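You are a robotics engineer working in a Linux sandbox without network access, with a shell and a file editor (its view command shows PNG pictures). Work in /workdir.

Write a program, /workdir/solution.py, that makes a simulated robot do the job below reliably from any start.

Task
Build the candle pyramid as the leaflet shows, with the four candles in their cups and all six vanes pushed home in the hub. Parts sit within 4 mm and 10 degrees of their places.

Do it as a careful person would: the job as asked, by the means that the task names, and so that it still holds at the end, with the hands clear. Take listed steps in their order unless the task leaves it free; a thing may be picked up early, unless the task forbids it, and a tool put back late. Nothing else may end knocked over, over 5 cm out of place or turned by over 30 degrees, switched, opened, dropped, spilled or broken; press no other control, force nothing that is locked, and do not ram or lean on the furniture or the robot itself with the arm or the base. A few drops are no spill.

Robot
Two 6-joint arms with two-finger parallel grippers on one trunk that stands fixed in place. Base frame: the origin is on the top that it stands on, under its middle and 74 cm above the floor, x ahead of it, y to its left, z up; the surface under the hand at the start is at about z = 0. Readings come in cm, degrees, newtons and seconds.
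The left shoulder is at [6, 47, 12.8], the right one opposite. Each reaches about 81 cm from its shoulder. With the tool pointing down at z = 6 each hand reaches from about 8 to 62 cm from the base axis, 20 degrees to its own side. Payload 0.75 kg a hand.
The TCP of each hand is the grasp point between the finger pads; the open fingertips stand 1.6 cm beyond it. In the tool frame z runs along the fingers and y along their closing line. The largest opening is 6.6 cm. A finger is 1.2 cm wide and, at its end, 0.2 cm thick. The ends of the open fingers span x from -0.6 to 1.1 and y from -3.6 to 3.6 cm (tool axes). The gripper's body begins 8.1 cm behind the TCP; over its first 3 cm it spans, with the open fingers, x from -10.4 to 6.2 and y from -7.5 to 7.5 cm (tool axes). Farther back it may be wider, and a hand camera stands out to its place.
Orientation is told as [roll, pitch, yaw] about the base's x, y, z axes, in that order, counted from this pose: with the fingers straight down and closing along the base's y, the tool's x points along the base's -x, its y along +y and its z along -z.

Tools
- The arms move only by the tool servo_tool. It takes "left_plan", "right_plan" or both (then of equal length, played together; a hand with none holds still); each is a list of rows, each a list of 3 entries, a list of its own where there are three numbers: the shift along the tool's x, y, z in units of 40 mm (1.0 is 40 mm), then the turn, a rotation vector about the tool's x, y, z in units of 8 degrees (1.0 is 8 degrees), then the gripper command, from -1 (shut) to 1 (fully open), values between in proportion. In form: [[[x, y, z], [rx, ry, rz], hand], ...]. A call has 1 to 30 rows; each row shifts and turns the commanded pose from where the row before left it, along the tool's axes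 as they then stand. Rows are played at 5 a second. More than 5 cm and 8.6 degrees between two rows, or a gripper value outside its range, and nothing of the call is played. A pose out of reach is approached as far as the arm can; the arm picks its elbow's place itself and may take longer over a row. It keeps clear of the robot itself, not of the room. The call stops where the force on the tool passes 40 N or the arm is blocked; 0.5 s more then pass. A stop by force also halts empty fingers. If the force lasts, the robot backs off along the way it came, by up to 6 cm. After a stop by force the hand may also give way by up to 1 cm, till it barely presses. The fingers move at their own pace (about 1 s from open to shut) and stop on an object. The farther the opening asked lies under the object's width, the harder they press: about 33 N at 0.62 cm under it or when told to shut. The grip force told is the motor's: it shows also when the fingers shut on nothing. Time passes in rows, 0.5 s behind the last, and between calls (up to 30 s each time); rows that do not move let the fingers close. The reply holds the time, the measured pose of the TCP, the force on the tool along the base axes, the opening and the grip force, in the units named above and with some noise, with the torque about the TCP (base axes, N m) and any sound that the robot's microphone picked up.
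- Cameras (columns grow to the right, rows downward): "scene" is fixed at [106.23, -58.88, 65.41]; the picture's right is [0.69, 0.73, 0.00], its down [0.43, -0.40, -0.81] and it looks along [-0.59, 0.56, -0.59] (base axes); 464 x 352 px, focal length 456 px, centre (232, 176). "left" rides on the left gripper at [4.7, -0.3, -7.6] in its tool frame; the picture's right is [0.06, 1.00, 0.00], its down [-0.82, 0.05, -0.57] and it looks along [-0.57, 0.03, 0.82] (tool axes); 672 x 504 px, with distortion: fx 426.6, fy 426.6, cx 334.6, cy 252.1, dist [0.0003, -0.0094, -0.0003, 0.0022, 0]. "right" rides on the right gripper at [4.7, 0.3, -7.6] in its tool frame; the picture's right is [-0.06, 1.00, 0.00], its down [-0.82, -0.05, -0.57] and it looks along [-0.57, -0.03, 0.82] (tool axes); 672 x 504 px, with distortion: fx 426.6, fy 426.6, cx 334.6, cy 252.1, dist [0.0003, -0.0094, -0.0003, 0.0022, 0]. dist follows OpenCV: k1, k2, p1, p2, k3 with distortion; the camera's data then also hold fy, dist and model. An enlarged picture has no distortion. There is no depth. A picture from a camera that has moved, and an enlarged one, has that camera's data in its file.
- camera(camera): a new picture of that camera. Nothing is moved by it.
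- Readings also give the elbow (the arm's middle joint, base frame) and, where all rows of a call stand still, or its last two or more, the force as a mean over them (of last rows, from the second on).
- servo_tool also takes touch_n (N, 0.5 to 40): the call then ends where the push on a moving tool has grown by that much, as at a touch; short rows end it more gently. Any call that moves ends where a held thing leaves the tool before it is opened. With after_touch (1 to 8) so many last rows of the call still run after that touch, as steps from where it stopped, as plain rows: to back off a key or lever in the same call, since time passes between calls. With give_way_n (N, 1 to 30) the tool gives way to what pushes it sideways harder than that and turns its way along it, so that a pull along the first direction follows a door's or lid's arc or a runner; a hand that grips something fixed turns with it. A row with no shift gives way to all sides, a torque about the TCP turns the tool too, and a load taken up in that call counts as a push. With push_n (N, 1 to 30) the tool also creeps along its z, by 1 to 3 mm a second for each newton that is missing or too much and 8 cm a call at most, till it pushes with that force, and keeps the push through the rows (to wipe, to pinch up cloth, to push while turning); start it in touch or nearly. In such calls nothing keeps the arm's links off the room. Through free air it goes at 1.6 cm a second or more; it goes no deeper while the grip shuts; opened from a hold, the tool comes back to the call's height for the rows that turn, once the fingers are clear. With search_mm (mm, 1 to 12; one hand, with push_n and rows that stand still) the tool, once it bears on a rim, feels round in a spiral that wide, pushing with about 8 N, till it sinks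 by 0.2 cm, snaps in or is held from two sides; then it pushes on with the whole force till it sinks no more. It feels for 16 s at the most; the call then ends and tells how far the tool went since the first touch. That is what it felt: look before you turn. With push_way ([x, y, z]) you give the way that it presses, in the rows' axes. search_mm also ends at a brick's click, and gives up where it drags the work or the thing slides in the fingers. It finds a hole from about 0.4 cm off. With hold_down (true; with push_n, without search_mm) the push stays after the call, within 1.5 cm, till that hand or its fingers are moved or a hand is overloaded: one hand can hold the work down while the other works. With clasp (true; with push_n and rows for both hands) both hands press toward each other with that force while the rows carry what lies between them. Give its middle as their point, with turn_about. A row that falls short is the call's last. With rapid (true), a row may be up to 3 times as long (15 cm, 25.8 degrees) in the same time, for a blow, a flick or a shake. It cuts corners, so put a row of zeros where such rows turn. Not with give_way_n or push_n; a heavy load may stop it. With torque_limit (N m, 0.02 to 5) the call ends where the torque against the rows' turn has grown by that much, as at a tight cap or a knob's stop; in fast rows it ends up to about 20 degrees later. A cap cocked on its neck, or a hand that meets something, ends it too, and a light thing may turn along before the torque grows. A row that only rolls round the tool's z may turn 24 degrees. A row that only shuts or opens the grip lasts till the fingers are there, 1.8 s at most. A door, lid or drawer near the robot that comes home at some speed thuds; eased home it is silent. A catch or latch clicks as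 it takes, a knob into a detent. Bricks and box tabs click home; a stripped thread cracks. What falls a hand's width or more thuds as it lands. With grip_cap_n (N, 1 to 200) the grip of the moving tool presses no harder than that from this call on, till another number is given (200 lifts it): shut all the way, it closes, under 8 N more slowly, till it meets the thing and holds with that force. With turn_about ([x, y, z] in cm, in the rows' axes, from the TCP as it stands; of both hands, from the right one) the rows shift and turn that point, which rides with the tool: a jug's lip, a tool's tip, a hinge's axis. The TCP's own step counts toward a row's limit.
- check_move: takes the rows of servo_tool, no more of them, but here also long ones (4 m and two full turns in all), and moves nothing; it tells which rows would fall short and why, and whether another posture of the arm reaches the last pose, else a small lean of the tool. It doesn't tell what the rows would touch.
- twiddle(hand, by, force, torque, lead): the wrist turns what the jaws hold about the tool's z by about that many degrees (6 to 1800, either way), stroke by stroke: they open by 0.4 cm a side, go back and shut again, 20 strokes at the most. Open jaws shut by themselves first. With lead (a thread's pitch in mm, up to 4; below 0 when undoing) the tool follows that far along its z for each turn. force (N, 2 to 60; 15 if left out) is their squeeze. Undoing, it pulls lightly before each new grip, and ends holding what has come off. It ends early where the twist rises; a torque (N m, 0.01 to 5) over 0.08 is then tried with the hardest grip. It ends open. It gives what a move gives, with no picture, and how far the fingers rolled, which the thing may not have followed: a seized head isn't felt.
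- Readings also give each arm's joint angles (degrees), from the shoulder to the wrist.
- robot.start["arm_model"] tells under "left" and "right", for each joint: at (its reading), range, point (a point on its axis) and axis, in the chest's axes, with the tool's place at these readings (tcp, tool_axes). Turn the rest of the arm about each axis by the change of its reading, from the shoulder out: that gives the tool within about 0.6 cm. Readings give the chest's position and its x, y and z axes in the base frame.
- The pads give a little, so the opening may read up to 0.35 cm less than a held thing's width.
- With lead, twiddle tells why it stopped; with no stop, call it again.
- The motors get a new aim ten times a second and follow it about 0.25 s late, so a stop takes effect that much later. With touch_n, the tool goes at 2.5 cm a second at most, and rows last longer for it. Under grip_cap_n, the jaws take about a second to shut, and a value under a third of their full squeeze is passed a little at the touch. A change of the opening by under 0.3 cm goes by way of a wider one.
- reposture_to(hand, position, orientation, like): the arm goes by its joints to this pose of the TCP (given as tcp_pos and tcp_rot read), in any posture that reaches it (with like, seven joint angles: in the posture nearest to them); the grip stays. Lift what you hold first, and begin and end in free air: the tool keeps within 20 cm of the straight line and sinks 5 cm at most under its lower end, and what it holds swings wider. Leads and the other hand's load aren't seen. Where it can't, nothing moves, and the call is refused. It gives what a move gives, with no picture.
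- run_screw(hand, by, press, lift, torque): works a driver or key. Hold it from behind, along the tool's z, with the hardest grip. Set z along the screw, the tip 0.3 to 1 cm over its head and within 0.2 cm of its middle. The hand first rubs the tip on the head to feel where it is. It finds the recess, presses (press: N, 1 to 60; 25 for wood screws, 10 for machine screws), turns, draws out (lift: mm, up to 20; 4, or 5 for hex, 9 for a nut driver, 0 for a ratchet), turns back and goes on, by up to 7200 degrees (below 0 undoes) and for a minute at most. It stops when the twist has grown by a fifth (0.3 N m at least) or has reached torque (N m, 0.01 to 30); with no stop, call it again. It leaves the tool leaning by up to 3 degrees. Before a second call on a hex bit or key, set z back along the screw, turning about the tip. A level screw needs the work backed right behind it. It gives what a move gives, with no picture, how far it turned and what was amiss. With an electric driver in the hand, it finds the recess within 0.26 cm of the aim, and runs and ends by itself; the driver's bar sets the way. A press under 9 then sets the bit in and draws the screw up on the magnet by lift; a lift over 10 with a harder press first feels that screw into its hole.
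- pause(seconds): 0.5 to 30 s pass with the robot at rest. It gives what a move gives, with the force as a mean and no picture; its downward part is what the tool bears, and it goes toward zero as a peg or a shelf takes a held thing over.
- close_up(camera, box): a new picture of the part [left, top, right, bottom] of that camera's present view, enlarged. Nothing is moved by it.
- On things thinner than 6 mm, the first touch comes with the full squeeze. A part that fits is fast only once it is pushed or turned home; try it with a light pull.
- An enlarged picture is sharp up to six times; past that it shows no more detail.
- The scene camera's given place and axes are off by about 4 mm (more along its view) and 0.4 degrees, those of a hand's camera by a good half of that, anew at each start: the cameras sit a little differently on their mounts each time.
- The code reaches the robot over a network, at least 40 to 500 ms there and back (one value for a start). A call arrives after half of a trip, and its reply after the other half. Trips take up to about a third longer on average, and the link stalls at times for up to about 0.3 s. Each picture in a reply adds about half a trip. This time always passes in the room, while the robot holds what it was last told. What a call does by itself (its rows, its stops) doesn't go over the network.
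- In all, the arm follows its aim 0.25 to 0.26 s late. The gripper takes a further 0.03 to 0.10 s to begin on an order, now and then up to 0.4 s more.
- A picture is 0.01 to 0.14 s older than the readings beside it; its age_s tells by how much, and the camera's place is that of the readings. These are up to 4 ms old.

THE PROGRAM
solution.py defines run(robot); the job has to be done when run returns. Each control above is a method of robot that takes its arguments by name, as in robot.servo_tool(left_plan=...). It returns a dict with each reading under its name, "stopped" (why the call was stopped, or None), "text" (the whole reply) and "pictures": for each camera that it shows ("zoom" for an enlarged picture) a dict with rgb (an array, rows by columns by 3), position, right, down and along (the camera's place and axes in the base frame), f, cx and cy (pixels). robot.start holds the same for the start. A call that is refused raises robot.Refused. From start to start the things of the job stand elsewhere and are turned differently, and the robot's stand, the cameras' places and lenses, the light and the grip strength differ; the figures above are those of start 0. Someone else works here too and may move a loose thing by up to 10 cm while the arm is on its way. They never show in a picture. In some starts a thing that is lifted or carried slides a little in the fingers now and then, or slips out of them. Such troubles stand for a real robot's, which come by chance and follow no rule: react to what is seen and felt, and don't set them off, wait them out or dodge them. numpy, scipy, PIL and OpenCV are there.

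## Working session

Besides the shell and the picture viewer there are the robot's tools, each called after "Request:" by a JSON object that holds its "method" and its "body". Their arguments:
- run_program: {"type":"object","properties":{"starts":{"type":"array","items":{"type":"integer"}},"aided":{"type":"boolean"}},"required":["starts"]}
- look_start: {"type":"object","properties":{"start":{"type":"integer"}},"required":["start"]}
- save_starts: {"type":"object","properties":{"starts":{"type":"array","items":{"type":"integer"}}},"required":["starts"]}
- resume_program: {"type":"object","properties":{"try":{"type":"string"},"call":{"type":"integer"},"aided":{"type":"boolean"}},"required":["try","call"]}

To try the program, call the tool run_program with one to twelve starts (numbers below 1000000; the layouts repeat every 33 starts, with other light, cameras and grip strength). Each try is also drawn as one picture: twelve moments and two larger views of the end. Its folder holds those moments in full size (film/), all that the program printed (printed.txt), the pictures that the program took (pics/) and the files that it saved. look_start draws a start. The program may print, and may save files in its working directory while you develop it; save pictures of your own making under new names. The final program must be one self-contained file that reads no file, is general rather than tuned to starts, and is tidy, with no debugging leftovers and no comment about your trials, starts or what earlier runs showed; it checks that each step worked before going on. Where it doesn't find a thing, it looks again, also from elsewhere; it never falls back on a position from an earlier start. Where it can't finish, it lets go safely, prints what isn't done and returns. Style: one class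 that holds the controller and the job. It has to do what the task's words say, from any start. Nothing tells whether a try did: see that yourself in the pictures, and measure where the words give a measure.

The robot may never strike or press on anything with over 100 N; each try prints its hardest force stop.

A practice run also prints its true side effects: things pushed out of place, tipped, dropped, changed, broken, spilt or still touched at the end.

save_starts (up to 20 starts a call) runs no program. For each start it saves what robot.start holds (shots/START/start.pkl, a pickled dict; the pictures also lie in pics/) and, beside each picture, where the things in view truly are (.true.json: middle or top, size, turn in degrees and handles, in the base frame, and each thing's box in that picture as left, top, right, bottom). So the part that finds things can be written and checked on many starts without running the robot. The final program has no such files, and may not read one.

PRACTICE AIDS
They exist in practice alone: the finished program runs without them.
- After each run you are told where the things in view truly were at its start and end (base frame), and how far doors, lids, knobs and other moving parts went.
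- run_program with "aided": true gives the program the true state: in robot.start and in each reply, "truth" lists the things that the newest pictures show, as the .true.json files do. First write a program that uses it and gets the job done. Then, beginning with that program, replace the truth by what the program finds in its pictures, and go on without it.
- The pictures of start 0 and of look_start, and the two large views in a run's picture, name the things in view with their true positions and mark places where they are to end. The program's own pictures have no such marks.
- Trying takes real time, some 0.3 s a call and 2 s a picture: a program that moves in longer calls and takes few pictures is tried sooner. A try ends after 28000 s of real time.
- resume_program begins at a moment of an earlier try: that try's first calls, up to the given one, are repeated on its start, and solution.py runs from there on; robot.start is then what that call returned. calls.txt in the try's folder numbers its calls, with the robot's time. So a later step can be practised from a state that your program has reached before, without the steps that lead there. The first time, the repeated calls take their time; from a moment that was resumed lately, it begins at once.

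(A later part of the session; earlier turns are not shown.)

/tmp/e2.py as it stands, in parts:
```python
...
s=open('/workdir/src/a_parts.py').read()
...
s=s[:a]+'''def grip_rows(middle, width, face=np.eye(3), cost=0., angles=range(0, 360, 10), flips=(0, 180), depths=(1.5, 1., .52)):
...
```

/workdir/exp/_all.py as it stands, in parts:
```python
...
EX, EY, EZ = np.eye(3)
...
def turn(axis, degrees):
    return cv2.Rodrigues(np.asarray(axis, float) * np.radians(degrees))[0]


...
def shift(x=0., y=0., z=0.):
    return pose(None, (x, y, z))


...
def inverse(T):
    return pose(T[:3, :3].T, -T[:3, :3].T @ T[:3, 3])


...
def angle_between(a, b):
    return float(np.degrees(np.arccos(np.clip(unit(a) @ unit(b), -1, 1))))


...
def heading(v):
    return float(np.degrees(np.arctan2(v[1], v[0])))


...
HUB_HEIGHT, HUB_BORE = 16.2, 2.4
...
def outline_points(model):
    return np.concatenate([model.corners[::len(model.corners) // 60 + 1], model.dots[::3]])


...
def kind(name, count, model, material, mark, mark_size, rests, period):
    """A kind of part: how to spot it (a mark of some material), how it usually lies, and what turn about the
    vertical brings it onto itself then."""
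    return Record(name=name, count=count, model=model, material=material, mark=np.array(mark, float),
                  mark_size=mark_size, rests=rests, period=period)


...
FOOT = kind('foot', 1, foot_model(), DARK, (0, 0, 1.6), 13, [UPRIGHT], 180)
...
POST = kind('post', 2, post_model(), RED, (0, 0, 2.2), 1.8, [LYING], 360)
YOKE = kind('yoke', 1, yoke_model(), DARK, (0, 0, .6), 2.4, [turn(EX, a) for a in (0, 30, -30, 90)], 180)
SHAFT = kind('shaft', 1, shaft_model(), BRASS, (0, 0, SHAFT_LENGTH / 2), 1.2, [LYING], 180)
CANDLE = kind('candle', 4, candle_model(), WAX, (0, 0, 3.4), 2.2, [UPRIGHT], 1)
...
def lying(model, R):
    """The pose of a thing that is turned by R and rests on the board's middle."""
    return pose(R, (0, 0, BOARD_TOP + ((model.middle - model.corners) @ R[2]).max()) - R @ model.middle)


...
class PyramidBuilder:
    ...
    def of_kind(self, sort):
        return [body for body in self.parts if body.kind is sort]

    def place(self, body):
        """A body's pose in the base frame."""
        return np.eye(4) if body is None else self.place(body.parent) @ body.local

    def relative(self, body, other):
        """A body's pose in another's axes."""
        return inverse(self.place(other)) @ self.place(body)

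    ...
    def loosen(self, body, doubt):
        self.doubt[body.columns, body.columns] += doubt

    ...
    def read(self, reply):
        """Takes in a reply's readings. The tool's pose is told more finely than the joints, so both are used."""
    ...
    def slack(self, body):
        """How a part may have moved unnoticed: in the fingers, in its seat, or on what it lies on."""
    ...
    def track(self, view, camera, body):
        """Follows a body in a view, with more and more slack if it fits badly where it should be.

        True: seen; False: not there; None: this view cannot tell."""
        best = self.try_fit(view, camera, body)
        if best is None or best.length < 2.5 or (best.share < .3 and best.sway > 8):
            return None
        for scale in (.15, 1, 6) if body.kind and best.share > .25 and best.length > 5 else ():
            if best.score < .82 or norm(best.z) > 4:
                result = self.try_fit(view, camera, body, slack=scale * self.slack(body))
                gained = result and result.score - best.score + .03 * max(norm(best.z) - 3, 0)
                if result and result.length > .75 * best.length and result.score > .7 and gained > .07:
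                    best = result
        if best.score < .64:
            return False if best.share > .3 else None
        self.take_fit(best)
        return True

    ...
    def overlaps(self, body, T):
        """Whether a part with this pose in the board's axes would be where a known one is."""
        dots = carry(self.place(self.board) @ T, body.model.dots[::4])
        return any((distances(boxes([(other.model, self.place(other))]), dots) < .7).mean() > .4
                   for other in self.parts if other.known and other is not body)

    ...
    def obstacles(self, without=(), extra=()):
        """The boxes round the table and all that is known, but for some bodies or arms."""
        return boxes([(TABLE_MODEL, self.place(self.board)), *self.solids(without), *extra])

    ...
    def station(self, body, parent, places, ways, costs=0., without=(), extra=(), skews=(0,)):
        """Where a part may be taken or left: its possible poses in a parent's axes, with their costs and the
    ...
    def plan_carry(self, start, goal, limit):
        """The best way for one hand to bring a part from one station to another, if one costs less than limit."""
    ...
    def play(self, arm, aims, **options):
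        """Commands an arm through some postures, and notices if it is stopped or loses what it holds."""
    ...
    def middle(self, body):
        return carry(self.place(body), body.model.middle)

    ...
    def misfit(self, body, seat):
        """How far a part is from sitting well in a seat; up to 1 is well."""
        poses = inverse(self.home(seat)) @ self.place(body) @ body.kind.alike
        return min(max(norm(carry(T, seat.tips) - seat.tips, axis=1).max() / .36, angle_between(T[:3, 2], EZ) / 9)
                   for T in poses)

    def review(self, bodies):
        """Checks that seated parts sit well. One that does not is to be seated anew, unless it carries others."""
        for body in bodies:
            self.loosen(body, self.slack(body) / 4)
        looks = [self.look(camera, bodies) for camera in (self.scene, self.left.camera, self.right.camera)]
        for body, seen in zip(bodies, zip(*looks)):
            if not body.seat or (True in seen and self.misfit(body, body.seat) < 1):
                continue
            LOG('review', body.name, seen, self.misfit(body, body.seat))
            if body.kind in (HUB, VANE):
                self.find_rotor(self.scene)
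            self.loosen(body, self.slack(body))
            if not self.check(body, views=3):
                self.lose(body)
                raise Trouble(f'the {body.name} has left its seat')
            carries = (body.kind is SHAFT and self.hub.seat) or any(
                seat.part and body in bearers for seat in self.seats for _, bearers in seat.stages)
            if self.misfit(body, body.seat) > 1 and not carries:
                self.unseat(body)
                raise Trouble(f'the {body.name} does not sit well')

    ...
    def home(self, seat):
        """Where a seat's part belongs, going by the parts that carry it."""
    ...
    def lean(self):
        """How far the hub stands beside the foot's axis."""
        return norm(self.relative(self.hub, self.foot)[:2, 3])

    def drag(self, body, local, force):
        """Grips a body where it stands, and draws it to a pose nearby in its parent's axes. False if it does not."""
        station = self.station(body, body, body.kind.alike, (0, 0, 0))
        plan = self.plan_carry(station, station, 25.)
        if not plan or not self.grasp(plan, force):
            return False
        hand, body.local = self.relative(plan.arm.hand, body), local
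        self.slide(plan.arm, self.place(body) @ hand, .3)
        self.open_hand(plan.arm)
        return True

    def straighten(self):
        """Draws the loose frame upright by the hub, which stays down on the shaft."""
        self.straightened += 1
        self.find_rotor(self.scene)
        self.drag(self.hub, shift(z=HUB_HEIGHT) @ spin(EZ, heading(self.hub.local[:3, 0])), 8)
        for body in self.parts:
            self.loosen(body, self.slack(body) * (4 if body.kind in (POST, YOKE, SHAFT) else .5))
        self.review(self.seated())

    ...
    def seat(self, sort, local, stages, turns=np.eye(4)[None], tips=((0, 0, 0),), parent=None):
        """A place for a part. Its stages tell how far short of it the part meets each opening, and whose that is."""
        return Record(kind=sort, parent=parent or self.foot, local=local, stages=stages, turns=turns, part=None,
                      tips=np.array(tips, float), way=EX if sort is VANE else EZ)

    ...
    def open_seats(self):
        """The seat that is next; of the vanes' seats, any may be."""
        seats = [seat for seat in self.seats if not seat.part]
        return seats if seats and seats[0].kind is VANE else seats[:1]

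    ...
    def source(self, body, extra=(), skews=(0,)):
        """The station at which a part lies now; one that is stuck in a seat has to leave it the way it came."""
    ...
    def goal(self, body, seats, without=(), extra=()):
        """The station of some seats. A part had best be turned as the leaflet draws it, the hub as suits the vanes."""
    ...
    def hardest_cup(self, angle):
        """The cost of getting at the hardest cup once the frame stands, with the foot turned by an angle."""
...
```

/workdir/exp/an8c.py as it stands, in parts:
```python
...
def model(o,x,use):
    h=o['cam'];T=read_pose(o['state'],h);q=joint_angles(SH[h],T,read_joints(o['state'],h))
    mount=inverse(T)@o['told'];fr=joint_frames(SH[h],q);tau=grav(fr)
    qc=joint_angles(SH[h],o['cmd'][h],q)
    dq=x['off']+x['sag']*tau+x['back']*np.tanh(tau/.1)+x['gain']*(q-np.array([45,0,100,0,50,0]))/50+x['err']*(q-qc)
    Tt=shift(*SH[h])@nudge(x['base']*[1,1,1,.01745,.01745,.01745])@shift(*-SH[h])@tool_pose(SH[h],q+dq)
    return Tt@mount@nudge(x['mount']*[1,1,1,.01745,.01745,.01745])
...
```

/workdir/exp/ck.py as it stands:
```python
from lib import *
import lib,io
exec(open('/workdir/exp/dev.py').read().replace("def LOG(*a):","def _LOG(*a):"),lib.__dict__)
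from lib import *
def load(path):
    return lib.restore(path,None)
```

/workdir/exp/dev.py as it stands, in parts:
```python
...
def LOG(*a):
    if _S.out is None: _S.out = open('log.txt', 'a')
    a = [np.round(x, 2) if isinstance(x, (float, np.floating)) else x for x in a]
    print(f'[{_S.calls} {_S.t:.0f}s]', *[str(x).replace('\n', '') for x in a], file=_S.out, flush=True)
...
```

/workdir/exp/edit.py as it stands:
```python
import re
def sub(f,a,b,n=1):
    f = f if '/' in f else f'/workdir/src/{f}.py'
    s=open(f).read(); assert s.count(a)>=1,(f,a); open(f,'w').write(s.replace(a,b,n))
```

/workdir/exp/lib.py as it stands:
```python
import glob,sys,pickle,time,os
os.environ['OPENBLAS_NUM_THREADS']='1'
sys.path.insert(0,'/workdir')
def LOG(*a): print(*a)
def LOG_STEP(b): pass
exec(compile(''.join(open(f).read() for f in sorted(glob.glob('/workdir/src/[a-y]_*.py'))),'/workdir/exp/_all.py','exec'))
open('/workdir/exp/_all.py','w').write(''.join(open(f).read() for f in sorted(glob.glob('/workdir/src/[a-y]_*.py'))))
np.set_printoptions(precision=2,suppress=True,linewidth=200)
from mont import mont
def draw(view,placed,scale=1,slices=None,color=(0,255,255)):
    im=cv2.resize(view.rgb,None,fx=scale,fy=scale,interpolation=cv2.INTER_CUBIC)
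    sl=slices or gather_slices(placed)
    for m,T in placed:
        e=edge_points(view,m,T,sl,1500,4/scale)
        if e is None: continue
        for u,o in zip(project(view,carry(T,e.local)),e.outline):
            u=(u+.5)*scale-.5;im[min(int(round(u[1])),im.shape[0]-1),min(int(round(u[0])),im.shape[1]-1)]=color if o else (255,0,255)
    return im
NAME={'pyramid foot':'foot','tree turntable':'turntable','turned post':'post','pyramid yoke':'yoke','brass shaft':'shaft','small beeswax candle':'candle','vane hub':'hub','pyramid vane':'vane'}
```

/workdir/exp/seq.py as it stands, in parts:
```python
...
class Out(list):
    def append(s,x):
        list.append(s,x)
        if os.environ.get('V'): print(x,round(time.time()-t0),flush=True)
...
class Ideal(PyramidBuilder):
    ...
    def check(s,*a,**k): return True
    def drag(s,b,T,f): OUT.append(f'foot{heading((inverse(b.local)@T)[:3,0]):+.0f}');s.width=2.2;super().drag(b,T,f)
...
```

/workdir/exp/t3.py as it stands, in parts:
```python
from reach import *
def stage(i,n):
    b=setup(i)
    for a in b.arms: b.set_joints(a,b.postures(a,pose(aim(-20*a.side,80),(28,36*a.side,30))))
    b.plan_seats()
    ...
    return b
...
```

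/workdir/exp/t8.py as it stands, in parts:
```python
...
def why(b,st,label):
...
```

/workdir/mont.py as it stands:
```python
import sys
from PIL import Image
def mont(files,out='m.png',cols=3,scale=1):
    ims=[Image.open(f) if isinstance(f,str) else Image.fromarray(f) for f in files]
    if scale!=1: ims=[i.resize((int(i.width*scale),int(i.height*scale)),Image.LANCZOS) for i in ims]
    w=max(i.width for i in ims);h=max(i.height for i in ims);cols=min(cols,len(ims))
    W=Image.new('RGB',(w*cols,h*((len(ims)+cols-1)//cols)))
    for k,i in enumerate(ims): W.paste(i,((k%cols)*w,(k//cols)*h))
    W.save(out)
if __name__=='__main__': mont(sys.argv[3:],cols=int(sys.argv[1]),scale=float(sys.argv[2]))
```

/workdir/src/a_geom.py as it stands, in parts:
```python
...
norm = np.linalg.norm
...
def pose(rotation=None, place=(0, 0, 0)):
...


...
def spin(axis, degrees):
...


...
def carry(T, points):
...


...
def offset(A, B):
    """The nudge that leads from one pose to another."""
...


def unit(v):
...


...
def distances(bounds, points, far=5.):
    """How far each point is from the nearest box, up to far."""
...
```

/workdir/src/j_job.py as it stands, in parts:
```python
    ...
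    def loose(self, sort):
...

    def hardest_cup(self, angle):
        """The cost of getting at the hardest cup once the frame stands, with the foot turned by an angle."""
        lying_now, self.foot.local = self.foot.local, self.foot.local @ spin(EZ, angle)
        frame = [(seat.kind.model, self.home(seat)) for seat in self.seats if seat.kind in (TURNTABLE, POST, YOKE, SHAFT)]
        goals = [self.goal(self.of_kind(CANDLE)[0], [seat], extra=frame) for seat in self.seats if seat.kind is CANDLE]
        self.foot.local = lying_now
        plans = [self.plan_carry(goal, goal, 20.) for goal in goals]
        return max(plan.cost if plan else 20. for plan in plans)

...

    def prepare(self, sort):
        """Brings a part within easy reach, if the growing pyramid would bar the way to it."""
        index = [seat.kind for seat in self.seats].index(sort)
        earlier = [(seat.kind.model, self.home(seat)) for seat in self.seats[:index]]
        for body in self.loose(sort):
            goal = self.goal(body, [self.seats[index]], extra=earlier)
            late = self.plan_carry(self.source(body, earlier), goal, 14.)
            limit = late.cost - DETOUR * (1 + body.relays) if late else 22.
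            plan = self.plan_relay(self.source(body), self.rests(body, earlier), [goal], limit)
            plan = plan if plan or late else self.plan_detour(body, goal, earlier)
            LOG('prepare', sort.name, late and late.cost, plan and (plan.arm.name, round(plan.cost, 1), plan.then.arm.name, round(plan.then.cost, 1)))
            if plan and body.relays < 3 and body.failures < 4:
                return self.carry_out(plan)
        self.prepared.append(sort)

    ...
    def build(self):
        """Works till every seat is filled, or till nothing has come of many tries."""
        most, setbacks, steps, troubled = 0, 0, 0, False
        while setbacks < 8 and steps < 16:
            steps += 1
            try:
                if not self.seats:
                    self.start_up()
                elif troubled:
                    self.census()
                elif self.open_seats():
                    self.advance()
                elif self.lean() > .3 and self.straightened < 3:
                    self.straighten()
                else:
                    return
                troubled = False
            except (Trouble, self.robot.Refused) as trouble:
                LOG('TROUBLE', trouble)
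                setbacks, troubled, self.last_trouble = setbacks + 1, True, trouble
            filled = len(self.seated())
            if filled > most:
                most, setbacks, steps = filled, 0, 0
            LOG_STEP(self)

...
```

```bash
cd /workdir; sed -n '/^\[49 86s\] plan/,/^\[93 143s\] TROUBLE/p' runs/032_start48/log.txt | cut -c1-260; python3 mont.py 4 .46 $(ls runs/032_start48/ov/00{5,7}*.jpg | head -8); echo; grep -v "home_in\|doubt\|TRUTH\|look" runs/032_start61/log.txt | sed -n '32,75p' | cut -c1-150
```

```text
[49 86s] plan post right 1.99 direct
[51 96s]   look right f427 post+.90/z.6/s.8
[52 96s]   look scene f2030 post+.89/z1.1/s.4
[52 96s] moved [ 0.02 -0.04 -0.  ] [-0.08  0.03 -0.1 ]
[53 98s]   home_in [ 0.   -0.04  0.12]
[54 100s]   home_in [ 0.03 -0.03  0.04]
[55 102s] gripped post 0.0 1.58 21.1 0
[57 105s] TROUBLE the fingers did not get a good hold of the post
[57 105s] STEP 1 cpu 37 real 265 MB 244
[72 118s]   look scene f420 foot+.91/z.4/s.6 turn+.97/z.4/s.6 post+.93/z.7/s.8 post+.08>>>.94/z5.1/s.7 yoke+.93/z1.3/s.9 shaf+.95/z3.2/s.5 cand+.86/z.5/s.6 cand+.89/z.6/s.6 cand+.87/z1.6/s.7 cand+.85/z1.1/s.8 hub+.89/z.9/s.6 vane+.95/z.7/s.9 vane+.95/z.6/s.9 v
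[73 118s]   look scene f2086 post+.66/z.6/s.4
[75 127s]   look right f1035 post+.96/z.7/s.8
[75 127s] STEP 1 cpu 39 real 304 MB 244
[75 127s] TROUBLE no hand can bring the post to its seat
[75 127s] STEP 1 cpu 44 real 311 MB 244
[88 135s]   look scene f420 foot+.91/z.5/s.6 turn+.96/z.3/s.6 post+.67/z.7/s.5 post+.68/z.5/s.6 yoke+.93/z1.2/s.9 shaf+.95/z.3/s.5 cand+.87/z1.0/s.8 cand+.89/z.6/s.6 cand+.87/z1.2/s.7 cand+.84/z.4/s.6 hub+.89/z.9/s.6 vane+.95/z.6/s.9 vane+.94/z.5/s.9 vane+.92/
[89 135s]   look scene f2089 post+.68/z.9/s.5
[91 143s]   look right f1035 post+.97/z.7/s.7
[92 143s]   look scene f2089 post+.69/z.6/s.6
[93 143s]   look right f1035 post+.96/z.7/s.7
[93 143s] STEP 1 cpu 47 real 349 MB 244
[93 143s] TROUBLE no hand can bring the post to its seat

[113 220s] STEP 1 cpu 88 real 481 MB 205
[113 220s] plan post right 3.96 direct
[117 234s] moved [0.02 0.06 0.01] [ 0.48 -0.36 -0.1 ]
[120 240s] gripped post 1.48 1.58 33.0 0
[137 266s] peck post 1.3 [0.83 0.04] [-0.7, -0.1, 1.9]
[140 266s] seen [0.85 0.03]
[144 269s] in [0.01 0.08] [1.4, -0.7, 3.4]
[149 274s] MISFIT po0.1
[149 274s] STEP 2 cpu 95 real 594 MB 205
[149 274s] plan post right 2.66 direct
[153 285s] moved [ 0.03 -0.01  0.  ] [ 0.11 -0.37  0.29]
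[162 297s] gripped post 1.51 1.58 32.7 0
[175 317s] peck post 1.3 [0.55 0.07] [0.7, 1.5, 3.1]
[178 317s] seen [0.51 0.07]
[182 320s] in [-0.    0.01] [0.7, 1.8, 6.2]
[187 324s] MISFIT tu0.1 po0.3 po0.1
[187 324s] STEP 3 cpu 98 real 696 MB 205
[187 324s] TROUBLE no hand can bring the yoke to its seat
[187 324s] STEP 3 cpu 142 real 744 MB 205
[203 374s] STEP 3 cpu 143 real 796 MB 205
[203 374s] TROUBLE no hand can bring the yoke to its seat
[203 374s] STEP 3 cpu 189 real 855 MB 205
[218 415s] STEP 3 cpu 190 real 901 MB 205
[218 415s] TROUBLE no hand can bring the yoke to its seat
[218 415s] STEP 3 cpu 235 real 955 MB 205
[233 455s] STEP 3 cpu 236 real 999 MB 205
[233 455s] TROUBLE no hand can bring the yoke to its seat
[233 455s] STEP 3 cpu 282 real 1077 MB 205
[248 496s] STEP 3 cpu 284 real 1121 MB 205
[248 496s] TROUBLE no hand can bring the yoke to its seat
[248 496s] STEP 3 cpu 328 real 1173 MB 205
[263 537s] STEP 3 cpu 330 real 1216 MB 205
[263 537s] TROUBLE no hand can bring the yoke to its seat
[263 537s] STEP 3 cpu 375 real 1266 MB 205
[278 577s] STEP 3 cpu 376 real 1310 MB 205
[278 577s] TROUBLE no hand can bring the yoke to its seat
[278 577s] STEP 3 cpu 421 real 1360 MB 205
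[293 618s] STEP 3 cpu 423 real 1405 MB 205
[293 618s] TROUBLE no hand can bring the yoke to its seat
[293 618s] STEP 3 cpu 470 real 1459 MB 205
```

View /workdir/m.png

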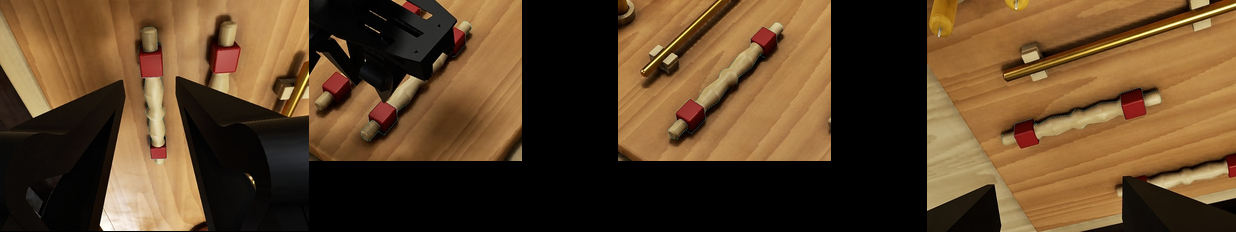

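```bash
cd /workdir/exp; cat > t13.py <<'EOF'
from t8 import *
b=load('../runs/032_start61/ck_0203_3.pkl');y=b.of_kind(YOKE)[0];s=b.open_seats()
print(b.middle(y),b.middle(b.foot),b.home(s[0]),b.place(b.foot)@s[0].local)
why(b,b.source(y),'take');why(b,b.goal(y,s),'put')
for p in b.of_kind(POST): p.local=p.seat.local
why(b,b.goal(y,s),'put ideal')
b=load('../runs/032_start61/ck_0082_0.pkl');y=b.of_kind(YOKE)[0];s=[b.seats[3]]
print(b.middle(b.foot),b.home(s[0]))
why(b,b.goal(y,s),'put early')
EOF
python3 t13.py; grep -n "def strain" -A14 ../src/a_kin.py; grep -n "JOINT_LOW" ../src/a_kin.py | head -3; tail -12 ../runs/032_start60/log.txt | cut -c1-330
```

```text
[44.59 -1.59  1.97] [58.42 -4.51  2.89] [[-0.02 -1.   -0.   58.36]
 [ 1.   -0.02  0.   -4.45]
 [-0.   -0.    1.   15.5 ]
 [ 0.    0.    0.    1.  ]] [[-0.02 -1.   -0.   58.36]
 [ 1.   -0.02  0.   -4.47]
 [-0.   -0.    1.   15.49]
 [ 0.    0.    0.    1.  ]]
take left rough 409 ok 329 seating 171 [(np.float64(0.3), 284, True), (np.float64(0.3), 680, False), (np.float64(0.4), 272, True)]
take right rough 514 ok 286 seating 138 [(np.float64(0.4), 296, True), (np.float64(0.4), 686, False), (np.float64(0.6), 290, True)]
put left rough 74 ok 62 seating 20 [(np.float64(2.6), 1176, False), (np.float64(2.6), 1182, False), (np.float64(2.7), 1178, False)]
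put right rough 534 ok 276 seating 152 [(np.float64(1.0), 384, True), (np.float64(1.0), 386, True), (np.float64(1.0), 398, True)]
put ideal left rough 70 ok 58 seating 18 [(np.float64(2.6), 1182, False), (np.float64(2.7), 1176, False), (np.float64(2.7), 1178, False)]
put ideal right rough 538 ok 282 seating 154 [(np.float64(1.0), 384, True), (np.float64(1.0), 386, True), (np.float64(1.0), 392, True)]
[58.42 -4.48  2.93] [[-0.02 -1.   -0.   58.37]
 [ 1.   -0.02 -0.   -4.49]
 [ 0.   -0.    1.   15.53]
 [ 0.    0.    0.    1.  ]]
put early left rough 90 ok 84 seating 18 [(np.float64(2.7), 1176, False), (np.float64(2.7), 1182, False), (np.float64(2.7), 1184, False)]
put early right rough 664 ok 477 seating 160 [(np.float64(1.0), 384, True), (np.float64(1.0), 386, True), (np.float64(1.0), 392, True)]
56:def strain(q):
57-    """How awkward postures are: near full stretch, a straight wrist or a joint's end. Infinite beyond those."""
58-    room = np.minimum(q - JOINT_LOW, JOINT_HIGH - q)
59-    cost = (np.maximum(1 - room / JOINT_COMFORT, 0) ** 2).sum(-1) * 3 + (q[..., 3] / 90) ** 2 + (q[..., 5] / 250) ** 2
60-    return np.where((room > 0).all(-1), cost, np.inf)
61-
62-
63-def lag(q, way):
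64-    """How far joints that have moved this way rest from their commands: below for weight, behind for friction."""
65-    lever = np.sin(np.radians(q[1] + 11)) * np.eye(6)[1]
66-    return SAG + .88 * lever - way * (FRICTION + .3 * lever)
67-
68-
69-def travel(change):
70-    """About how far the hand's parts go with a change of the joints."""
6:JOINT_LOW = np.array([-130, -70, 23, -140, 12, -168.])
58:    room = np.minimum(q - JOINT_LOW, JOINT_HIGH - q)
[706 1326s]   look right f710 post?.61/z1.2/s.1 yoke+.78/z1.7/s.4 shaf?.61/z.7/s.1 hub+.80/z2.2/s.4 vane+.78/z1.5/s.8 vane+.86/z.6/s.8 vane+.96/z2.1/s.8 vane+.93/z.7/s.5 vane+.68/z.8/s.4 vane+.88/z1.9/s.7
[706 1326s] review shaft (None, None, None) 0.56
[709 1339s]   look right f836 shaf+.81/z1.7/s.3
[711 1343s]   look left f665 shaf+.82>>>.97/z1.0/s.4
[713 1347s]   look right f666 shaf+.67>>>.76/z1.4/s.3
[713 1347s] review candle (None, None, None) 0.2
[716 1352s]   look right f666 cand+.80/z1.1/s.6
[718 1356s]   look left f838 cand+.81/z.8/s.6
[720 1360s]   look right f840 cand+.86/z1.4/s.6
[720 1360s] TRUTH vane [52.3, 0.0, 21.2] t88 d[0.02 0.09 0.05] | vane [52.3, 0.0, 21.2] t88 d[-6.02  0.67  0.11] | 
[720 1360s] MISFIT tu0.1 po0.1 po0.2 yo0.1 sh1.1 ca0.2 ca0.3 ca0.4 ca0.3 hu0.0 va0.5 va0.5 va0.5 va0.5 va0.5 va0.5
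[720 1360s] STEP 16 cpu 246 real 2716 MB 177
```

```bash
cd /workdir/exp; cat > t14.py <<'EOF'
from t3 import *
import ck
def yoke_cost(b,anywhere=None):
    y=b.of_kind(YOKE)[0]
    places=[shift(x,yy)@lying(YOKE.model,turn(EZ,a))@T for x,yy,a in product((-10,0),(-20,0,20),range(0,180,30)) for T in YOKE.alike[:2]]
    st=b.station(y,b.board,np.array(places),(0,0,3),without=b.parts)
    frame=[(s.kind.model,b.home(s)) for s in b.seats[:3]]
    g=b.goal(y,[b.seats[3]],extra=frame);p=b.plan_carry(st,g,20)
    return p and (round(p.cost,1),p.arm.name[0])
out=[]
for i in range(33):
    b=stage(i,0);t=time.time();out.append(f"{i}:{b.middle(b.foot)[:2].round()} y{heading(b.place(b.foot)[:3,0]):.0f} {yoke_cost(b)}".replace('np.float64',''))
print(' | '.join(out),time.time()-t)
b=ck.load('../runs/032_start61/ck_0082_0.pkl');L=b.foot.local
for dx in (0,-2,-4): b.foot.local=shift(dx)@L;print(dx,yoke_cost(b),b.hardest_cup(0))
EOF
python3 t14.py
```

```text
0:[48. -2.] y90 ((0.6), 'r') | 1:[52.  5.] y6 ((1.0), 'l') | 2:[50.  7.] y175 ((0.3), 'l') | 3:[48. -6.] y10 ((0.2), 'r') | 4:[45. -0.] y106 ((0.2), 'l') | 5:[49.  5.] y90 ((0.5), 'l') | 6:[49.  4.] y91 ((0.5), 'l') | 7:[48.  2.] y90 ((0.6), 'l') | 8:[44. -8.] y90 ((0.2), 'r') | 9:[48.  3.] y3 ((0.7), 'l') | 10:[49.  6.] y89 ((0.5), 'l') | 11:[50.  3.] y92 ((0.7), 'l') | 12:[54.  4.] y88 ((1.4), 'l') | 13:[49. -0.] y92 ((1.0), 'l') | 14:[50.  4.] y91 ((0.5), 'l') | 15:[46. -3.] y-3 ((0.5), 'r') | 16:[47.  7.] y-10 ((0.2), 'l') | 17:[48.  4.] y88 ((0.5), 'l') | 18:[48. -6.] y89 ((0.3), 'r') | 19:[54. -8.] y148 ((1.7), 'l') | 20:[49. -8.] y76 ((0.2), 'r') | 21:[48.  4.] y90 ((0.5), 'l') | 22:[44.  7.] y7 ((0.3), 'l') | 23:[ 48. -10.] y-2 ((0.2), 'r') | 24:[57.  4.] y-3 ((1.3), 'l') | 25:[48.  5.] y92 ((0.4), 'l') | 26:[43.  6.] y-2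 ((0.2), 'l') | 27:[49. -5.] y-171 ((0.3), 'r') | 28:[53. -6.] y-110 ((0.4), 'r') | 29:[48.  6.] y89 ((0.3), 'l') | 30:[48.  5.] y90 ((0.4), 'l') | 31:[48.  3.] y91 ((0.5), 'l') | 32:[49.  4.] y91 ((0.6), 'l') 0.5797293186187744Traceback (most recent call last):
  File "/workdir/exp/t14.py", line 14, in <module>
    b=ck.load('../runs/032_start61/ck_0082_0.pkl');L=b.foot.local
  File "/workdir/exp/ck.py", line 6, in load
    return lib.restore(path,None)
           ~~~~~~~~~~~^^^^^^^^^^^
  File "<string>", line 49, in restore
FileNotFoundError: [Errno 2] No such file or directory: '../runs/032_start61/ck_0082_0.pkl'
```

```bash
cd /workdir; for s in 60 96 37 39 42 44 45 46 49 50; do echo "== $s $(grep -c 'STEP 16' runs/032_start$s/log.txt) $(grep -h 'MISFIT' runs/032_start$s/log.txt | tail -22 | grep -o 'hu[0-9.]*' | tr '\n' ' ')"; grep -h "TROUBLE\|LOST\|doubt!\|foot turn" runs/032_start$s/log.txt | cut -c1-100 | uniq -f2 | head -12; done; cd exp; cat > t15.py <<'EOF'
from ck import *
for s in (60,96,37,39,42,44,45,46,49,50):
    for f in sorted(glob.glob(f'../runs/032_start{s}/ck_*_16.pkl')):
        b=load(f);T=b.relative(b.hub,b.foot)
        print(s,'lean',round(b.lean(),2),'middle',(b.middle(b.hub)-b.middle(b.foot))[:2],'tilt',round(angle_between(T[:3,2],EZ),1),'yoke',(b.middle(b.of_kind(YOKE)[0])-b.middle(b.foot))[:2])
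EOF
python3 t15.py
```

```text
== 60 1 hu0.2 hu0.3 hu0.3 hu1.0 hu1.3 hu1.0 hu0.0 
== 96 1 hu0.2 hu0.1 hu0.2 hu0.7 hu1.3 hu1.1 hu0.4 
[35 75s] TROUBLE the fingers did not get a good hold of the yoke
[53 107s] LOST yoke [69.66  8.01  1.41]
[128 232s] LOST post [ 53.28 -26.14   2.2 ]
[128 232s] TROUBLE the post is not where it was
[489 786s] LOST hub [ 32.   -30.26   6.06]
[491 789s] TROUBLE the hub slipped out of the fingers
== 37 1 hu0.2 hu0.4 hu0.3 hu0.2 hu1.1 hu1.5 hu0.4 
== 39 1 hu0.3 hu0.2 hu0.3 hu0.5 hu0.7 hu1.4 hu0.3 
== 42 2 hu0.2 hu0.2 hu0.3 hu0.1 hu1.5 hu2.8 hu0.4 hu0.4 
[90 150s] LOST post [ 59.4  -26.62   2.21]
[90 150s] TROUBLE the post is not where it was
== 44 2 hu0.1 hu0.2 hu0.2 hu0.6 hu0.8 hu1.1 hu0.4 hu0.3 
== 45 1 hu0.3 hu0.3 hu0.3 hu0.2 hu0.3 hu0.4 hu0.3 
== 46 2 hu0.1 hu0.2 hu0.4 hu0.2 hu0.8 hu0.8 hu0.3 hu0.3 
[344 645s]   doubt! [0.12 0.1  0.07]
== 49 1 hu0.1 hu0.2 hu0.2 hu0.7 hu1.2 hu1.1 hu0.3 
[589 784s] TROUBLE the vane does not go in
== 50 2 hu0.2 hu0.2 hu0.2 hu0.7 hu1.3 hu0.5 hu0.3 hu0.3 
[555 777s] TROUBLE the vane does not go in
60 lean 0.08 middle [ 0.11 -0.05] tilt 0.7 yoke [ 0.07 -0.04]
96 lean 0.26 middle [0.14 0.29] tilt 1.2 yoke [0.   0.14]
37 lean 0.23 middle [ 0.19 -0.06] tilt 0.7 yoke [ 0.09 -0.13]
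39 lean 0.15 middle [ 0.05 -0.22] tilt 0.8 yoke [-0.04 -0.09]
42 lean 0.54 middle [ 0.09 -0.66] tilt 2.4 yoke [ 0.07 -0.36]
42 lean 0.15 middle [ 0.   -0.32] tilt 1.0 yoke [ 0.03 -0.08]
44 lean 0.31 middle [0.23 0.28] tilt 1.5 yoke [0.06 0.14]
44 lean 0.11 middle [0.17 0.17] tilt 0.9 yoke [0.05 0.06]
45 lean 0.3 middle [0.27 0.19] tilt 1.3 yoke [0.11 0.07]
46 lean 1.33 middle [ 1.58 -0.24] tilt 5.7 yoke [ 1.08 -0.14]
46 lean 0.24 middle [ 0.25 -0.16] tilt 1.1 yoke [ 0.11 -0.08]
49 lean 0.13 middle [ 0.1 -0.2] tilt 0.8 yoke [-0.03 -0.11]
50 lean 0.45 middle [0.57 0.22] tilt 2.1 yoke [0.32 0.1 ]
50 lean 0.12 middle [0.19 0.18] tilt 1.2 yoke [0.06 0.04]
```

```bash
cd /workdir; grep -v "home_in\|look\|doubt" runs/032_start49/log.txt | awk -F'[[ ]' '$2>=520 && $2<=640' | cut -c1-170 | sed 's/TRUTH //' | head -48; echo; for s in 60 96 37 39 42 44 45 46 49 50; do echo -n "$s: "; grep "peck\|^\S* \S* in " runs/032_start$s/log.txt | awk '{if($3=="peck"){n++;k=$4}else{if(n)printf "%s%d ",substr(k,1,2),n;n=0}}'; echo; done
```

```text
[521 720s] hub [46.7, 7.9, 20.6] t4 d[-0.24  0.03  0.  ] | vane [45.0, 1.0, 22.0] t80 d[-0.3  -0.08 -0.06] | 
[521 720s] seen [1.31 0.13]
[527 727s] hub [46.6, 7.6, 20.6] t4 d[-0.23  0.05  0.01] | vane [44.8, 0.2, 22.4] t79 d[-0.23 -0.08  0.04] | 
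[535 736s] peck vane 1.3 [0.93 0.14] [5.1, -9.2, 2.3]
[538 736s] hub [46.8, 8.0, 20.6] t4 d[-0.27  0.   -0.04] | vane [44.7, 1.2, 21.9] t81 d[-0.25 -0.1   0.01] | 
[538 736s] seen [1.29 0.16]
[544 744s] hub [46.6, 7.1, 20.6] t2 d[-0.27  0.03 -0.02] | vane [44.3, 0.3, 22.5] t78 d[-0.29 -0.1  -0.01] | 
[546 747s] peck vane 1.3 [0.8  0.09] [7.4, -10.6, 3.7]
[549 747s] hub [46.7, 7.7, 20.6] t3 d[-0.26 -0.03 -0.03] | vane [44.4, 0.8, 21.7] t82 d[-0.3  -0.05 -0.02] | 
[549 747s] seen [1.34 0.25]
[555 755s] hub [46.5, 7.5, 20.6] t3 d[-0.2  -0.01 -0.01] | vane [44.3, 0.0, 22.3] t79 d[-0.25 -0.15  0.  ] | 
[559 760s] peck vane 1.3 [0.9  0.04] [6.8, -11.0, 3.0]
[562 760s] hub [46.8, 8.0, 20.6] t4 d[-0.26 -0.08 -0.04] | vane [44.5, 1.1, 21.7] t84 d[-0.23 -0.07 -0.05] | 
[562 760s] seen [1.3  0.18]
[568 767s] hub [46.5, 7.3, 20.6] t2 d[-0.19 -0.04  0.02] | vane [44.1, 0.5, 22.4] t78 d[-0.37 -0.08  0.04] | 
[574 773s] peck vane 1.3 [0.95 0.06] [6.1, -9.4, 3.0]
[577 773s] hub [46.7, 7.7, 20.6] t3 d[-0.25 -0.01 -0.03] | vane [44.2, 1.0, 21.8] t82 d[-0.35 -0.16 -0.07] | 
[577 773s] seen [1.38 0.24]
[583 779s] hub [46.6, 7.6, 20.6] t3 d[-0.21 -0.02 -0.02] | vane [43.9, 0.3, 22.2] t80 d[-0.23 -0.13  0.05] | 
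[585 781s] peck vane 1.3 [0.95 0.06] [6.0, -8.3, 1.2]
[588 781s] hub [46.8, 7.9, 20.6] t4 d[-0.27 -0.07 -0.04] | vane [44.2, 1.3, 22.0] t80 d[-0.27 -0.07  0.01] | 
[588 781s] seen [1.2  0.06]
[589 784s] TROUBLE the vane does not go in
[589 784s] STEP 12 cpu 153 real 1836 MB 165
[593 798s] rotor [0.61] 22.8
[604 798s] STEP 12 cpu 154 real 1871 MB 165
[612 823s] hub [46.5, 6.9, 20.6] t2 d[-0.29 -0.04 -0.02] | vane [45.6, -1.6, 21.8] t83 d[-0.19 -0.04  0.01] | 
[617 828s] peck vane 1.3 [0.78 0.04] [7.4, -11.3, 3.2]
[620 828s] hub [46.4, 7.0, 20.6] t2 d[-0.21  0.   -0.  ] | vane [45.7, 0.2, 21.7] t82 d[-0.24 -0.06 -0.03] | 
[620 828s] seen [0.94 0.06]
[626 839s] hub [46.5, 7.6, 20.6] t4 d[-0.27  0.28 -0.08] | vane [45.7, 1.4, 21.9] t81 d[-0.29 -0.02 -0.02] | 
[626 839s] in [0.66 0.07] [5.7, -7.3, 2.2]
[631 842s] hub [46.5, 8.1, 20.6] t5 d[-0.27 -0.08 -0.02] | vane [45.8, 2.3, 22.0] t78 d[-0.35 -0.17 -0.06] | 
[631 842s] in [0.05 0.08] [6.5, -10.6, 2.6]
[636 846s] hub [46.3, 7.0, 20.6] t3 d[-0.27  0.06 -0.03] | vane [45.2, 1.1, 21.2] t88 d[-0.26 -0.07 -0.01] | 
[636 846s] MISFIT hu0.7 va0.5
[636 846s] STEP 13 cpu 163 real 2001 MB 165
[636 846s] plan vane left 0.08 direct
[636 846s] turn 70.0 left 0.45

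60: tu1 po1 po1 yo1 sh2 ca1 ca1 ca1 ca2 hu1 va2 va2 va2 va1 va3 va2 
96: tu1 po1 po1 yo1 sh4 ca1 ca1 ca1 ca2 hu1 va2 va2 va3 va1 va3 va1 
37: tu1 po1 po2 yo1 sh2 ca1 ca1 ca1 ca1 hu1 va1 va4 va4 va1 va1 va1 
39: tu1 po1 po1 yo1 sh2 ca1 ca1 ca1 ca1 hu1 va2 va2 va5 va4 va4 va1 
42: tu1 po1 po4 yo1 sh2 ca1 ca1 ca1 ca1 hu1 va5 va6 va1 va2 va2 va1 
44: tu1 po1 po2 yo1 sh2 ca2 ca1 ca1 ca1 hu1 va3 va2 va1 va1 va3 va4 
45: tu1 po1 po1 yo1 sh2 ca1 ca1 ca1 ca1 hu1 va3 va3 va3 va1 va1 va1 
46: tu1 po1 po1 yo1 sh2 ca2 ca1 ca1 ca1 hu1 va3 va7 va2 va3 va3 va3 
49: tu1 po1 po1 yo1 sh2 ca1 ca2 ca1 ca1 hu1 va1 va2 va9 va1 va2 va1 
50: tu1 po1 po1 yo1 sh2 ca1 ca1 ca1 ca1 hu1 va2 va2 va9 va3 va6 va3 
```

```bash
cd /workdir; python3 - <<'EOF'
exec(open('/workdir/exp/edit.py').read())
sub('e_look', """                if result and result.length > .75 * best.length and result.score > .7 and gained > .07:
                    best = result
""", """                if result and result.length > .75 * best.length and result.score > .7 and gained > .07:
                    taken = body.parent is self.board and self.overlaps(body, self.relative(camera, self.board) @ result.pose)
                    best = best if taken else result
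""")
s=open('/workdir/src/j_job.py').read()
a=s.index('    def hardest_cup(self'); b=s.index('    def prepare(self')
s=s[:a]+'''    def frame_costs(self, sort, local):
        """The costs of getting at the seats of a kind once the earlier parts stand, if the foot had this pose."""
        body, seats = self.of_kind(sort)[0], [seat for seat in self.seats if seat.kind is sort]
        lying_now, self.foot.local = self.foot.local, local
        goals = [self.goal(body, [seat], extra=self.earlier(sort)) for seat in seats]
        self.foot.local = lying_now
        places = [shift(x, y) @ lying(sort.model, turn(EZ, yaw)) @ T
                  for x, y, yaw in product((-10, 0), (-20, 0, 20), range(0, 180, 30)) for T in sort.alike[:2]]
        anywhere = self.station(body, self.board, np.array(places), (0, 0, 3), without=self.parts)
        plans = [self.plan_carry(anywhere if sort is YOKE else goal, goal, 20.) for goal in goals]
        return max(plan.cost if plan else 20. for plan in plans)

    def set_foot(self):
        """Draws the foot a little nearer if the hands would not get the yoke onto the posts, and turns it a little
        if the frame would bar the way to a cup."""
        foot, others = self.foot, self.obstacles([self.foot, self.board, *self.arms])
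        rim = outline_points(FOOT.model)
        nearer = [foot.local] + [T for T in (shift(-way) @ foot.local for way in (1.5, 3, 4.5))
                                 if distances(others, carry(self.place(self.board) @ T, rim)).min() > .5]
        T = next((T for T in nearer if self.frame_costs(YOKE, T) < 2.2), nearer[-1])
        if self.frame_costs(CANDLE, T) > 7:
            T = T @ spin(EZ, min((-20, -14, -8, 8, 14, 20),
                                 key=lambda angle: max(self.frame_costs(CANDLE, T @ spin(EZ, angle)), 4) + abs(angle) / 5))
        if T is not foot.local and foot.relays < 3:
            LOG('foot turn', offset(foot.local, T))
            foot.relays += 1
            if not self.drag(foot, T, 200):
                return
            self.loosen(foot, self.slack(foot))
            self.check(foot, views=2)
        self.prepared.append(FOOT)

    def earlier(self, sort):
        """The models and poses of the parts that are seated before those of a kind."""
        return [(seat.kind.model, self.home(seat)) for seat in takewhile(lambda seat: seat.kind is not sort, self.seats)]

'''+s[b:]
open('/workdir/src/j_job.py','w').write(s)
sub('j_job', """        index = [seat.kind for seat in self.seats].index(sort)
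        earlier = [(seat.kind.model, self.home(seat)) for seat in self.seats[:index]]
        for body in self.loose(sort):
            goal = self.goal(body, [self.seats[index]], extra=earlier)
""", """        earlier = self.earlier(sort)
        for body in self.loose(sort):
            goal = self.goal(body, [self.seats[len(earlier)]], extra=earlier)
""")
sub('h_find', """        \"\"\"How far a part is from sitting well in a seat; up to 1 is well.\"\"\"
""", """        \"\"\"How far a part is from sitting well in a seat; up to 1 is well. The hub tells it for the shaft that it hides.\"\"\"
        if body.kind is SHAFT and self.hub.seat:
            return abs(self.relative(self.hub, self.foot)[2, 3] - HUB_HEIGHT) / .36
""")
sub('h_find', """        for body in bodies:
            self.loosen(body, self.slack(body) / 4)
        looks""", """        bodies = [body for body in bodies if not (body.kind is SHAFT and self.hub.seat)]
        for body in bodies:
            self.loosen(body, self.slack(body) / 4)
        looks""")
sub('h_find', """            carries = (body.kind is SHAFT and self.hub.seat) or any(
                seat.part and body in bearers for seat in self.seats for _, bearers in seat.stages)
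""", """            carries = any(seat.part and body in bearers for seat in self.seats for _, bearers in seat.stages)
""")
sub('i_hand', """        \"\"\"How far the hub stands beside the foot's axis.\"\"\"
        return norm(self.relative(self.hub, self.foot)[:2, 3])
""", """        \"\"\"How the hub's middle stands beside the foot's axis, in the foot's axes.\"\"\"
        return carry(self.relative(self.hub, self.foot), self.hub.model.middle)[:2]
""")
sub('i_hand', """        \"\"\"Draws the loose frame upright by the hub, which stays down on the shaft.\"\"\"
""", """        \"\"\"Draws the loose frame upright by the hub, which stays down on the shaft; a little farther for its play.\"\"\"
""")
sub('i_hand', "self.drag(self.hub, shift(z=HUB_HEIGHT) @ spin", "self.drag(self.hub, shift(*-.15 * unit(self.lean()), HUB_HEIGHT) @ spin")
sub('j_job', "elif self.lean() > .3 and", "elif norm(self.lean()) > .3 and")
EOF
head -22 src/a_geom.py; grep -n "hardest_cup\|set_foot\|lean()" -r exp/*.py | grep -v _all; cat exp/seq.py | head -50
```

```text
"""Builds the candle pyramid of the leaflet with two soft arms and three cameras.

Lengths are in cm, angles in degrees unless a name says otherwise. A pose is a 4 x 4 matrix.
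"""
import heapq
from functools import lru_cache
from itertools import chain, islice, product
from types import SimpleNamespace

import cv2
import numpy as np

cv2.setNumThreads(1)
norm = np.linalg.norm
EX, EY, EZ = np.eye(3)


class Record(SimpleNamespace):
    """Named values, told apart by identity."""
    __eq__, __ne__, __hash__ = object.__eq__, object.__ne__, object.__hash__


exp/t14.py:15:for dx in (0,-2,-4): b.foot.local=shift(dx)@L;print(dx,yoke_cost(b),b.hardest_cup(0))
exp/t15.py:5:        print(s,'lean',round(b.lean(),2),'middle',(b.middle(b.hub)-b.middle(b.foot))[:2],'tilt',round(angle_between(T[:3,2],EZ),1),'yoke',(b.middle(b.of_kind(YOKE)[0])-b.middle(b.foot))[:2])
# offline sequence test of the planner with ideal execution
from reach import *
import lib,resource
class Out(list):
    def append(s,x):
        list.append(s,x)
        if os.environ.get('V'): print(x,round(time.time()-t0),flush=True)
OUT=Out()
lib.LOG=lambda *a:None
class Ideal(PyramidBuilder):
    def park(s,arm,insist=True): s.set_joints(arm,s.postures(arm,pose(aim(-20*arm.side,80),(28,36*arm.side,30))))
    def go(s,arm,goal,insist=True):
        t=time.time();p=s.route(arm,goal)
        if not p: OUT.append('NOROUTE')
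        elif time.time()-t>4: OUT.append(f'(route{time.time()-t:.0f}s)')
        s.set_joints(arm,goal)
    def trace(s,arm,poses,learning=0):
        q=s.postures(arm,poses[-1])
        if not np.isfinite(q).all(): OUT.append('NOSLIDE');return
        s.set_joints(arm,q)
    def set_fingers(s,arm,opening,force=0): arm.opening=opening;arm.gap=opening or s.width-.1
    def look(s,c,bodies,points=None): return [True]*len(bodies)
    def watch(s,*a,**k): pass
    def review(s,*a): pass
    def census(s): OUT.append('TROUBLE:'+str(s.last_trouble))
    def find_rotor(s,c): pass
    def enter(s,arm,seat,stage): s.slide(arm,s.hand_at(arm,seat,stage[0]))
    def let_go(s,arm,parent):
        b=arm.held;super().let_go(arm,parent)
        if b.seat: b.local=b.seat.local
        else: b.local=shift(z=.25)@b.local
    def take(s,p):
        b=p.start.body;s.width=b.kind.grips.widths[p.grip];p.arm.gap=b.kind.grips.gaps[p.grip]
        x=f'{b.name[:2]}{p.arm.name[0].upper()}{p.cost:.0f}'+('' if p.goal.seats else '>')
        if p.goal.seats and b.kind in (POST,TURNTABLE) and p.goal.costs[p.last]>.1: x+='*'
        x+=(f'k{p.start.skews[p.first]}' if p.start.skews[p.first] else '')+'h'*int(b.kind.grips.hooks[p.grip])+('!' if not p.goal.seats and p.goal.costs[p.last]>.1 else '')
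        OUT.append(x);return super().take(p)
    def check(s,*a,**k): return True
    def drag(s,b,T,f): OUT.append(f'foot{heading((inverse(b.local)@T)[:3,0]):+.0f}');s.width=2.2;super().drag(b,T,f)
    def turn_rotor(s,a): OUT.append(f'{a:+.0f}');super().turn_rotor(a)
for i in map(int,sys.argv[1:]):
    b=setup(i);b.__class__=Ideal;t0=time.time();OUT.clear()
    V=[p for p in b.of_kind(VANE) if p.known]
    for p in b.missing(VANE):
        xs=np.array([v.local[:2,3] for v in b.of_kind(VANE) if v.known]);far=[v for v in V if v.local[0,3]>xs[:,0].min()+5] 
        c=[shift(y=d)@v.local for v in far for d in (6.2,-6.2)]+[shift(14,6.2)@v.local for v in V]
        b.put(p,b.board,next(T for T in c if not b.overlaps(p,T)),PLAY)
    b.robot.Refused=Trouble
    for a in b.arms: b.park(a)
    b.plan_seats();b.build()
```

```bash
cd /workdir; python3 - <<'EOF'
exec(open('/workdir/exp/edit.py').read())
sub('a_geom','from itertools import chain, islice, product','from itertools import chain, islice, product, takewhile')
sub('i_hand', """        station = self.station(body, body, body.kind.alike, (0, 0, 0))
        plan = self.plan_carry(station, station, 25.)""", """        way = self.place(body.parent)[:3, :3] @ (local - body.local)[:3, 3]
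        station = self.station(body, body, body.kind.alike, way)
        plan = self.plan_carry(station, station, 25.)""")
sub('/workdir/exp/seq.py', "s.width=2.2;super().drag(b,T,f)", "OUT.append(f'{T[0,3]-b.local[0,3]:.1f}');s.width=2.2;return super().drag(b,T,f)")
sub('/workdir/exp/seq.py', "    b.robot.Refused=Trouble\n", "    b.robot.Refused=Trouble\n    if os.environ.get('FOOT'): x,y,a=eval(os.environ['FOOT']);b.foot.local=inverse(b.board.local)@shift(x,y,1.4)@spin(EZ,a)\n")
EOF
cd exp; (FOOT=58.2,-4.6,-110 python3 seq.py 28; python3 seq.py 20) > /tmp/a.txt 2>&1 & (FOOT=59,3,90 python3 seq.py 12;  python3 seq.py 28) > /tmp/b.txt 2>&1; wait; cat /tmp/a.txt /tmp/b.txt
```

```text
28 foot+20 0.0 yoL1> tuR1 poR4 poR3 yoR5 shR3 caR0> caL8 caR0 caR3 caR0 huR1 vaL1 -60 vaL2 -60 vaL3 -60 vaL2 -60 vaL4 -60 vaL3 157s 137MB 
20 foot+8 0.0 tuR1 poR2 poR2 yoR8k-40 shR3 caR2> caL4 caR1 caR1 caR0 huR1 vaL1 +60 vaL1 +60 vaL1 +60 vaL1 +60 vaL1 +60 vaL2 149s 145MB 
12 foot+0 -4.5 tuR2 poR4* poR2 yoL11k40 shR3 caR0> caL3 caR3 caR0> caL0 caR0 huR1 vaL0 vaL1 -60 vaL0 -70 vaL0 -50 vaL0 -60 vaL0 119s 135MB 
28 foot-14 0.0 yoL1> tuR1 poR3 poR2 yoR1 shR3 caR3 caR0> caL0 caR1 caR1 huR1 vaL1 -60 vaL1 -60 vaL1 -60 vaL1 -60 vaL2 -60 vaL3 155s 148MB 
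```

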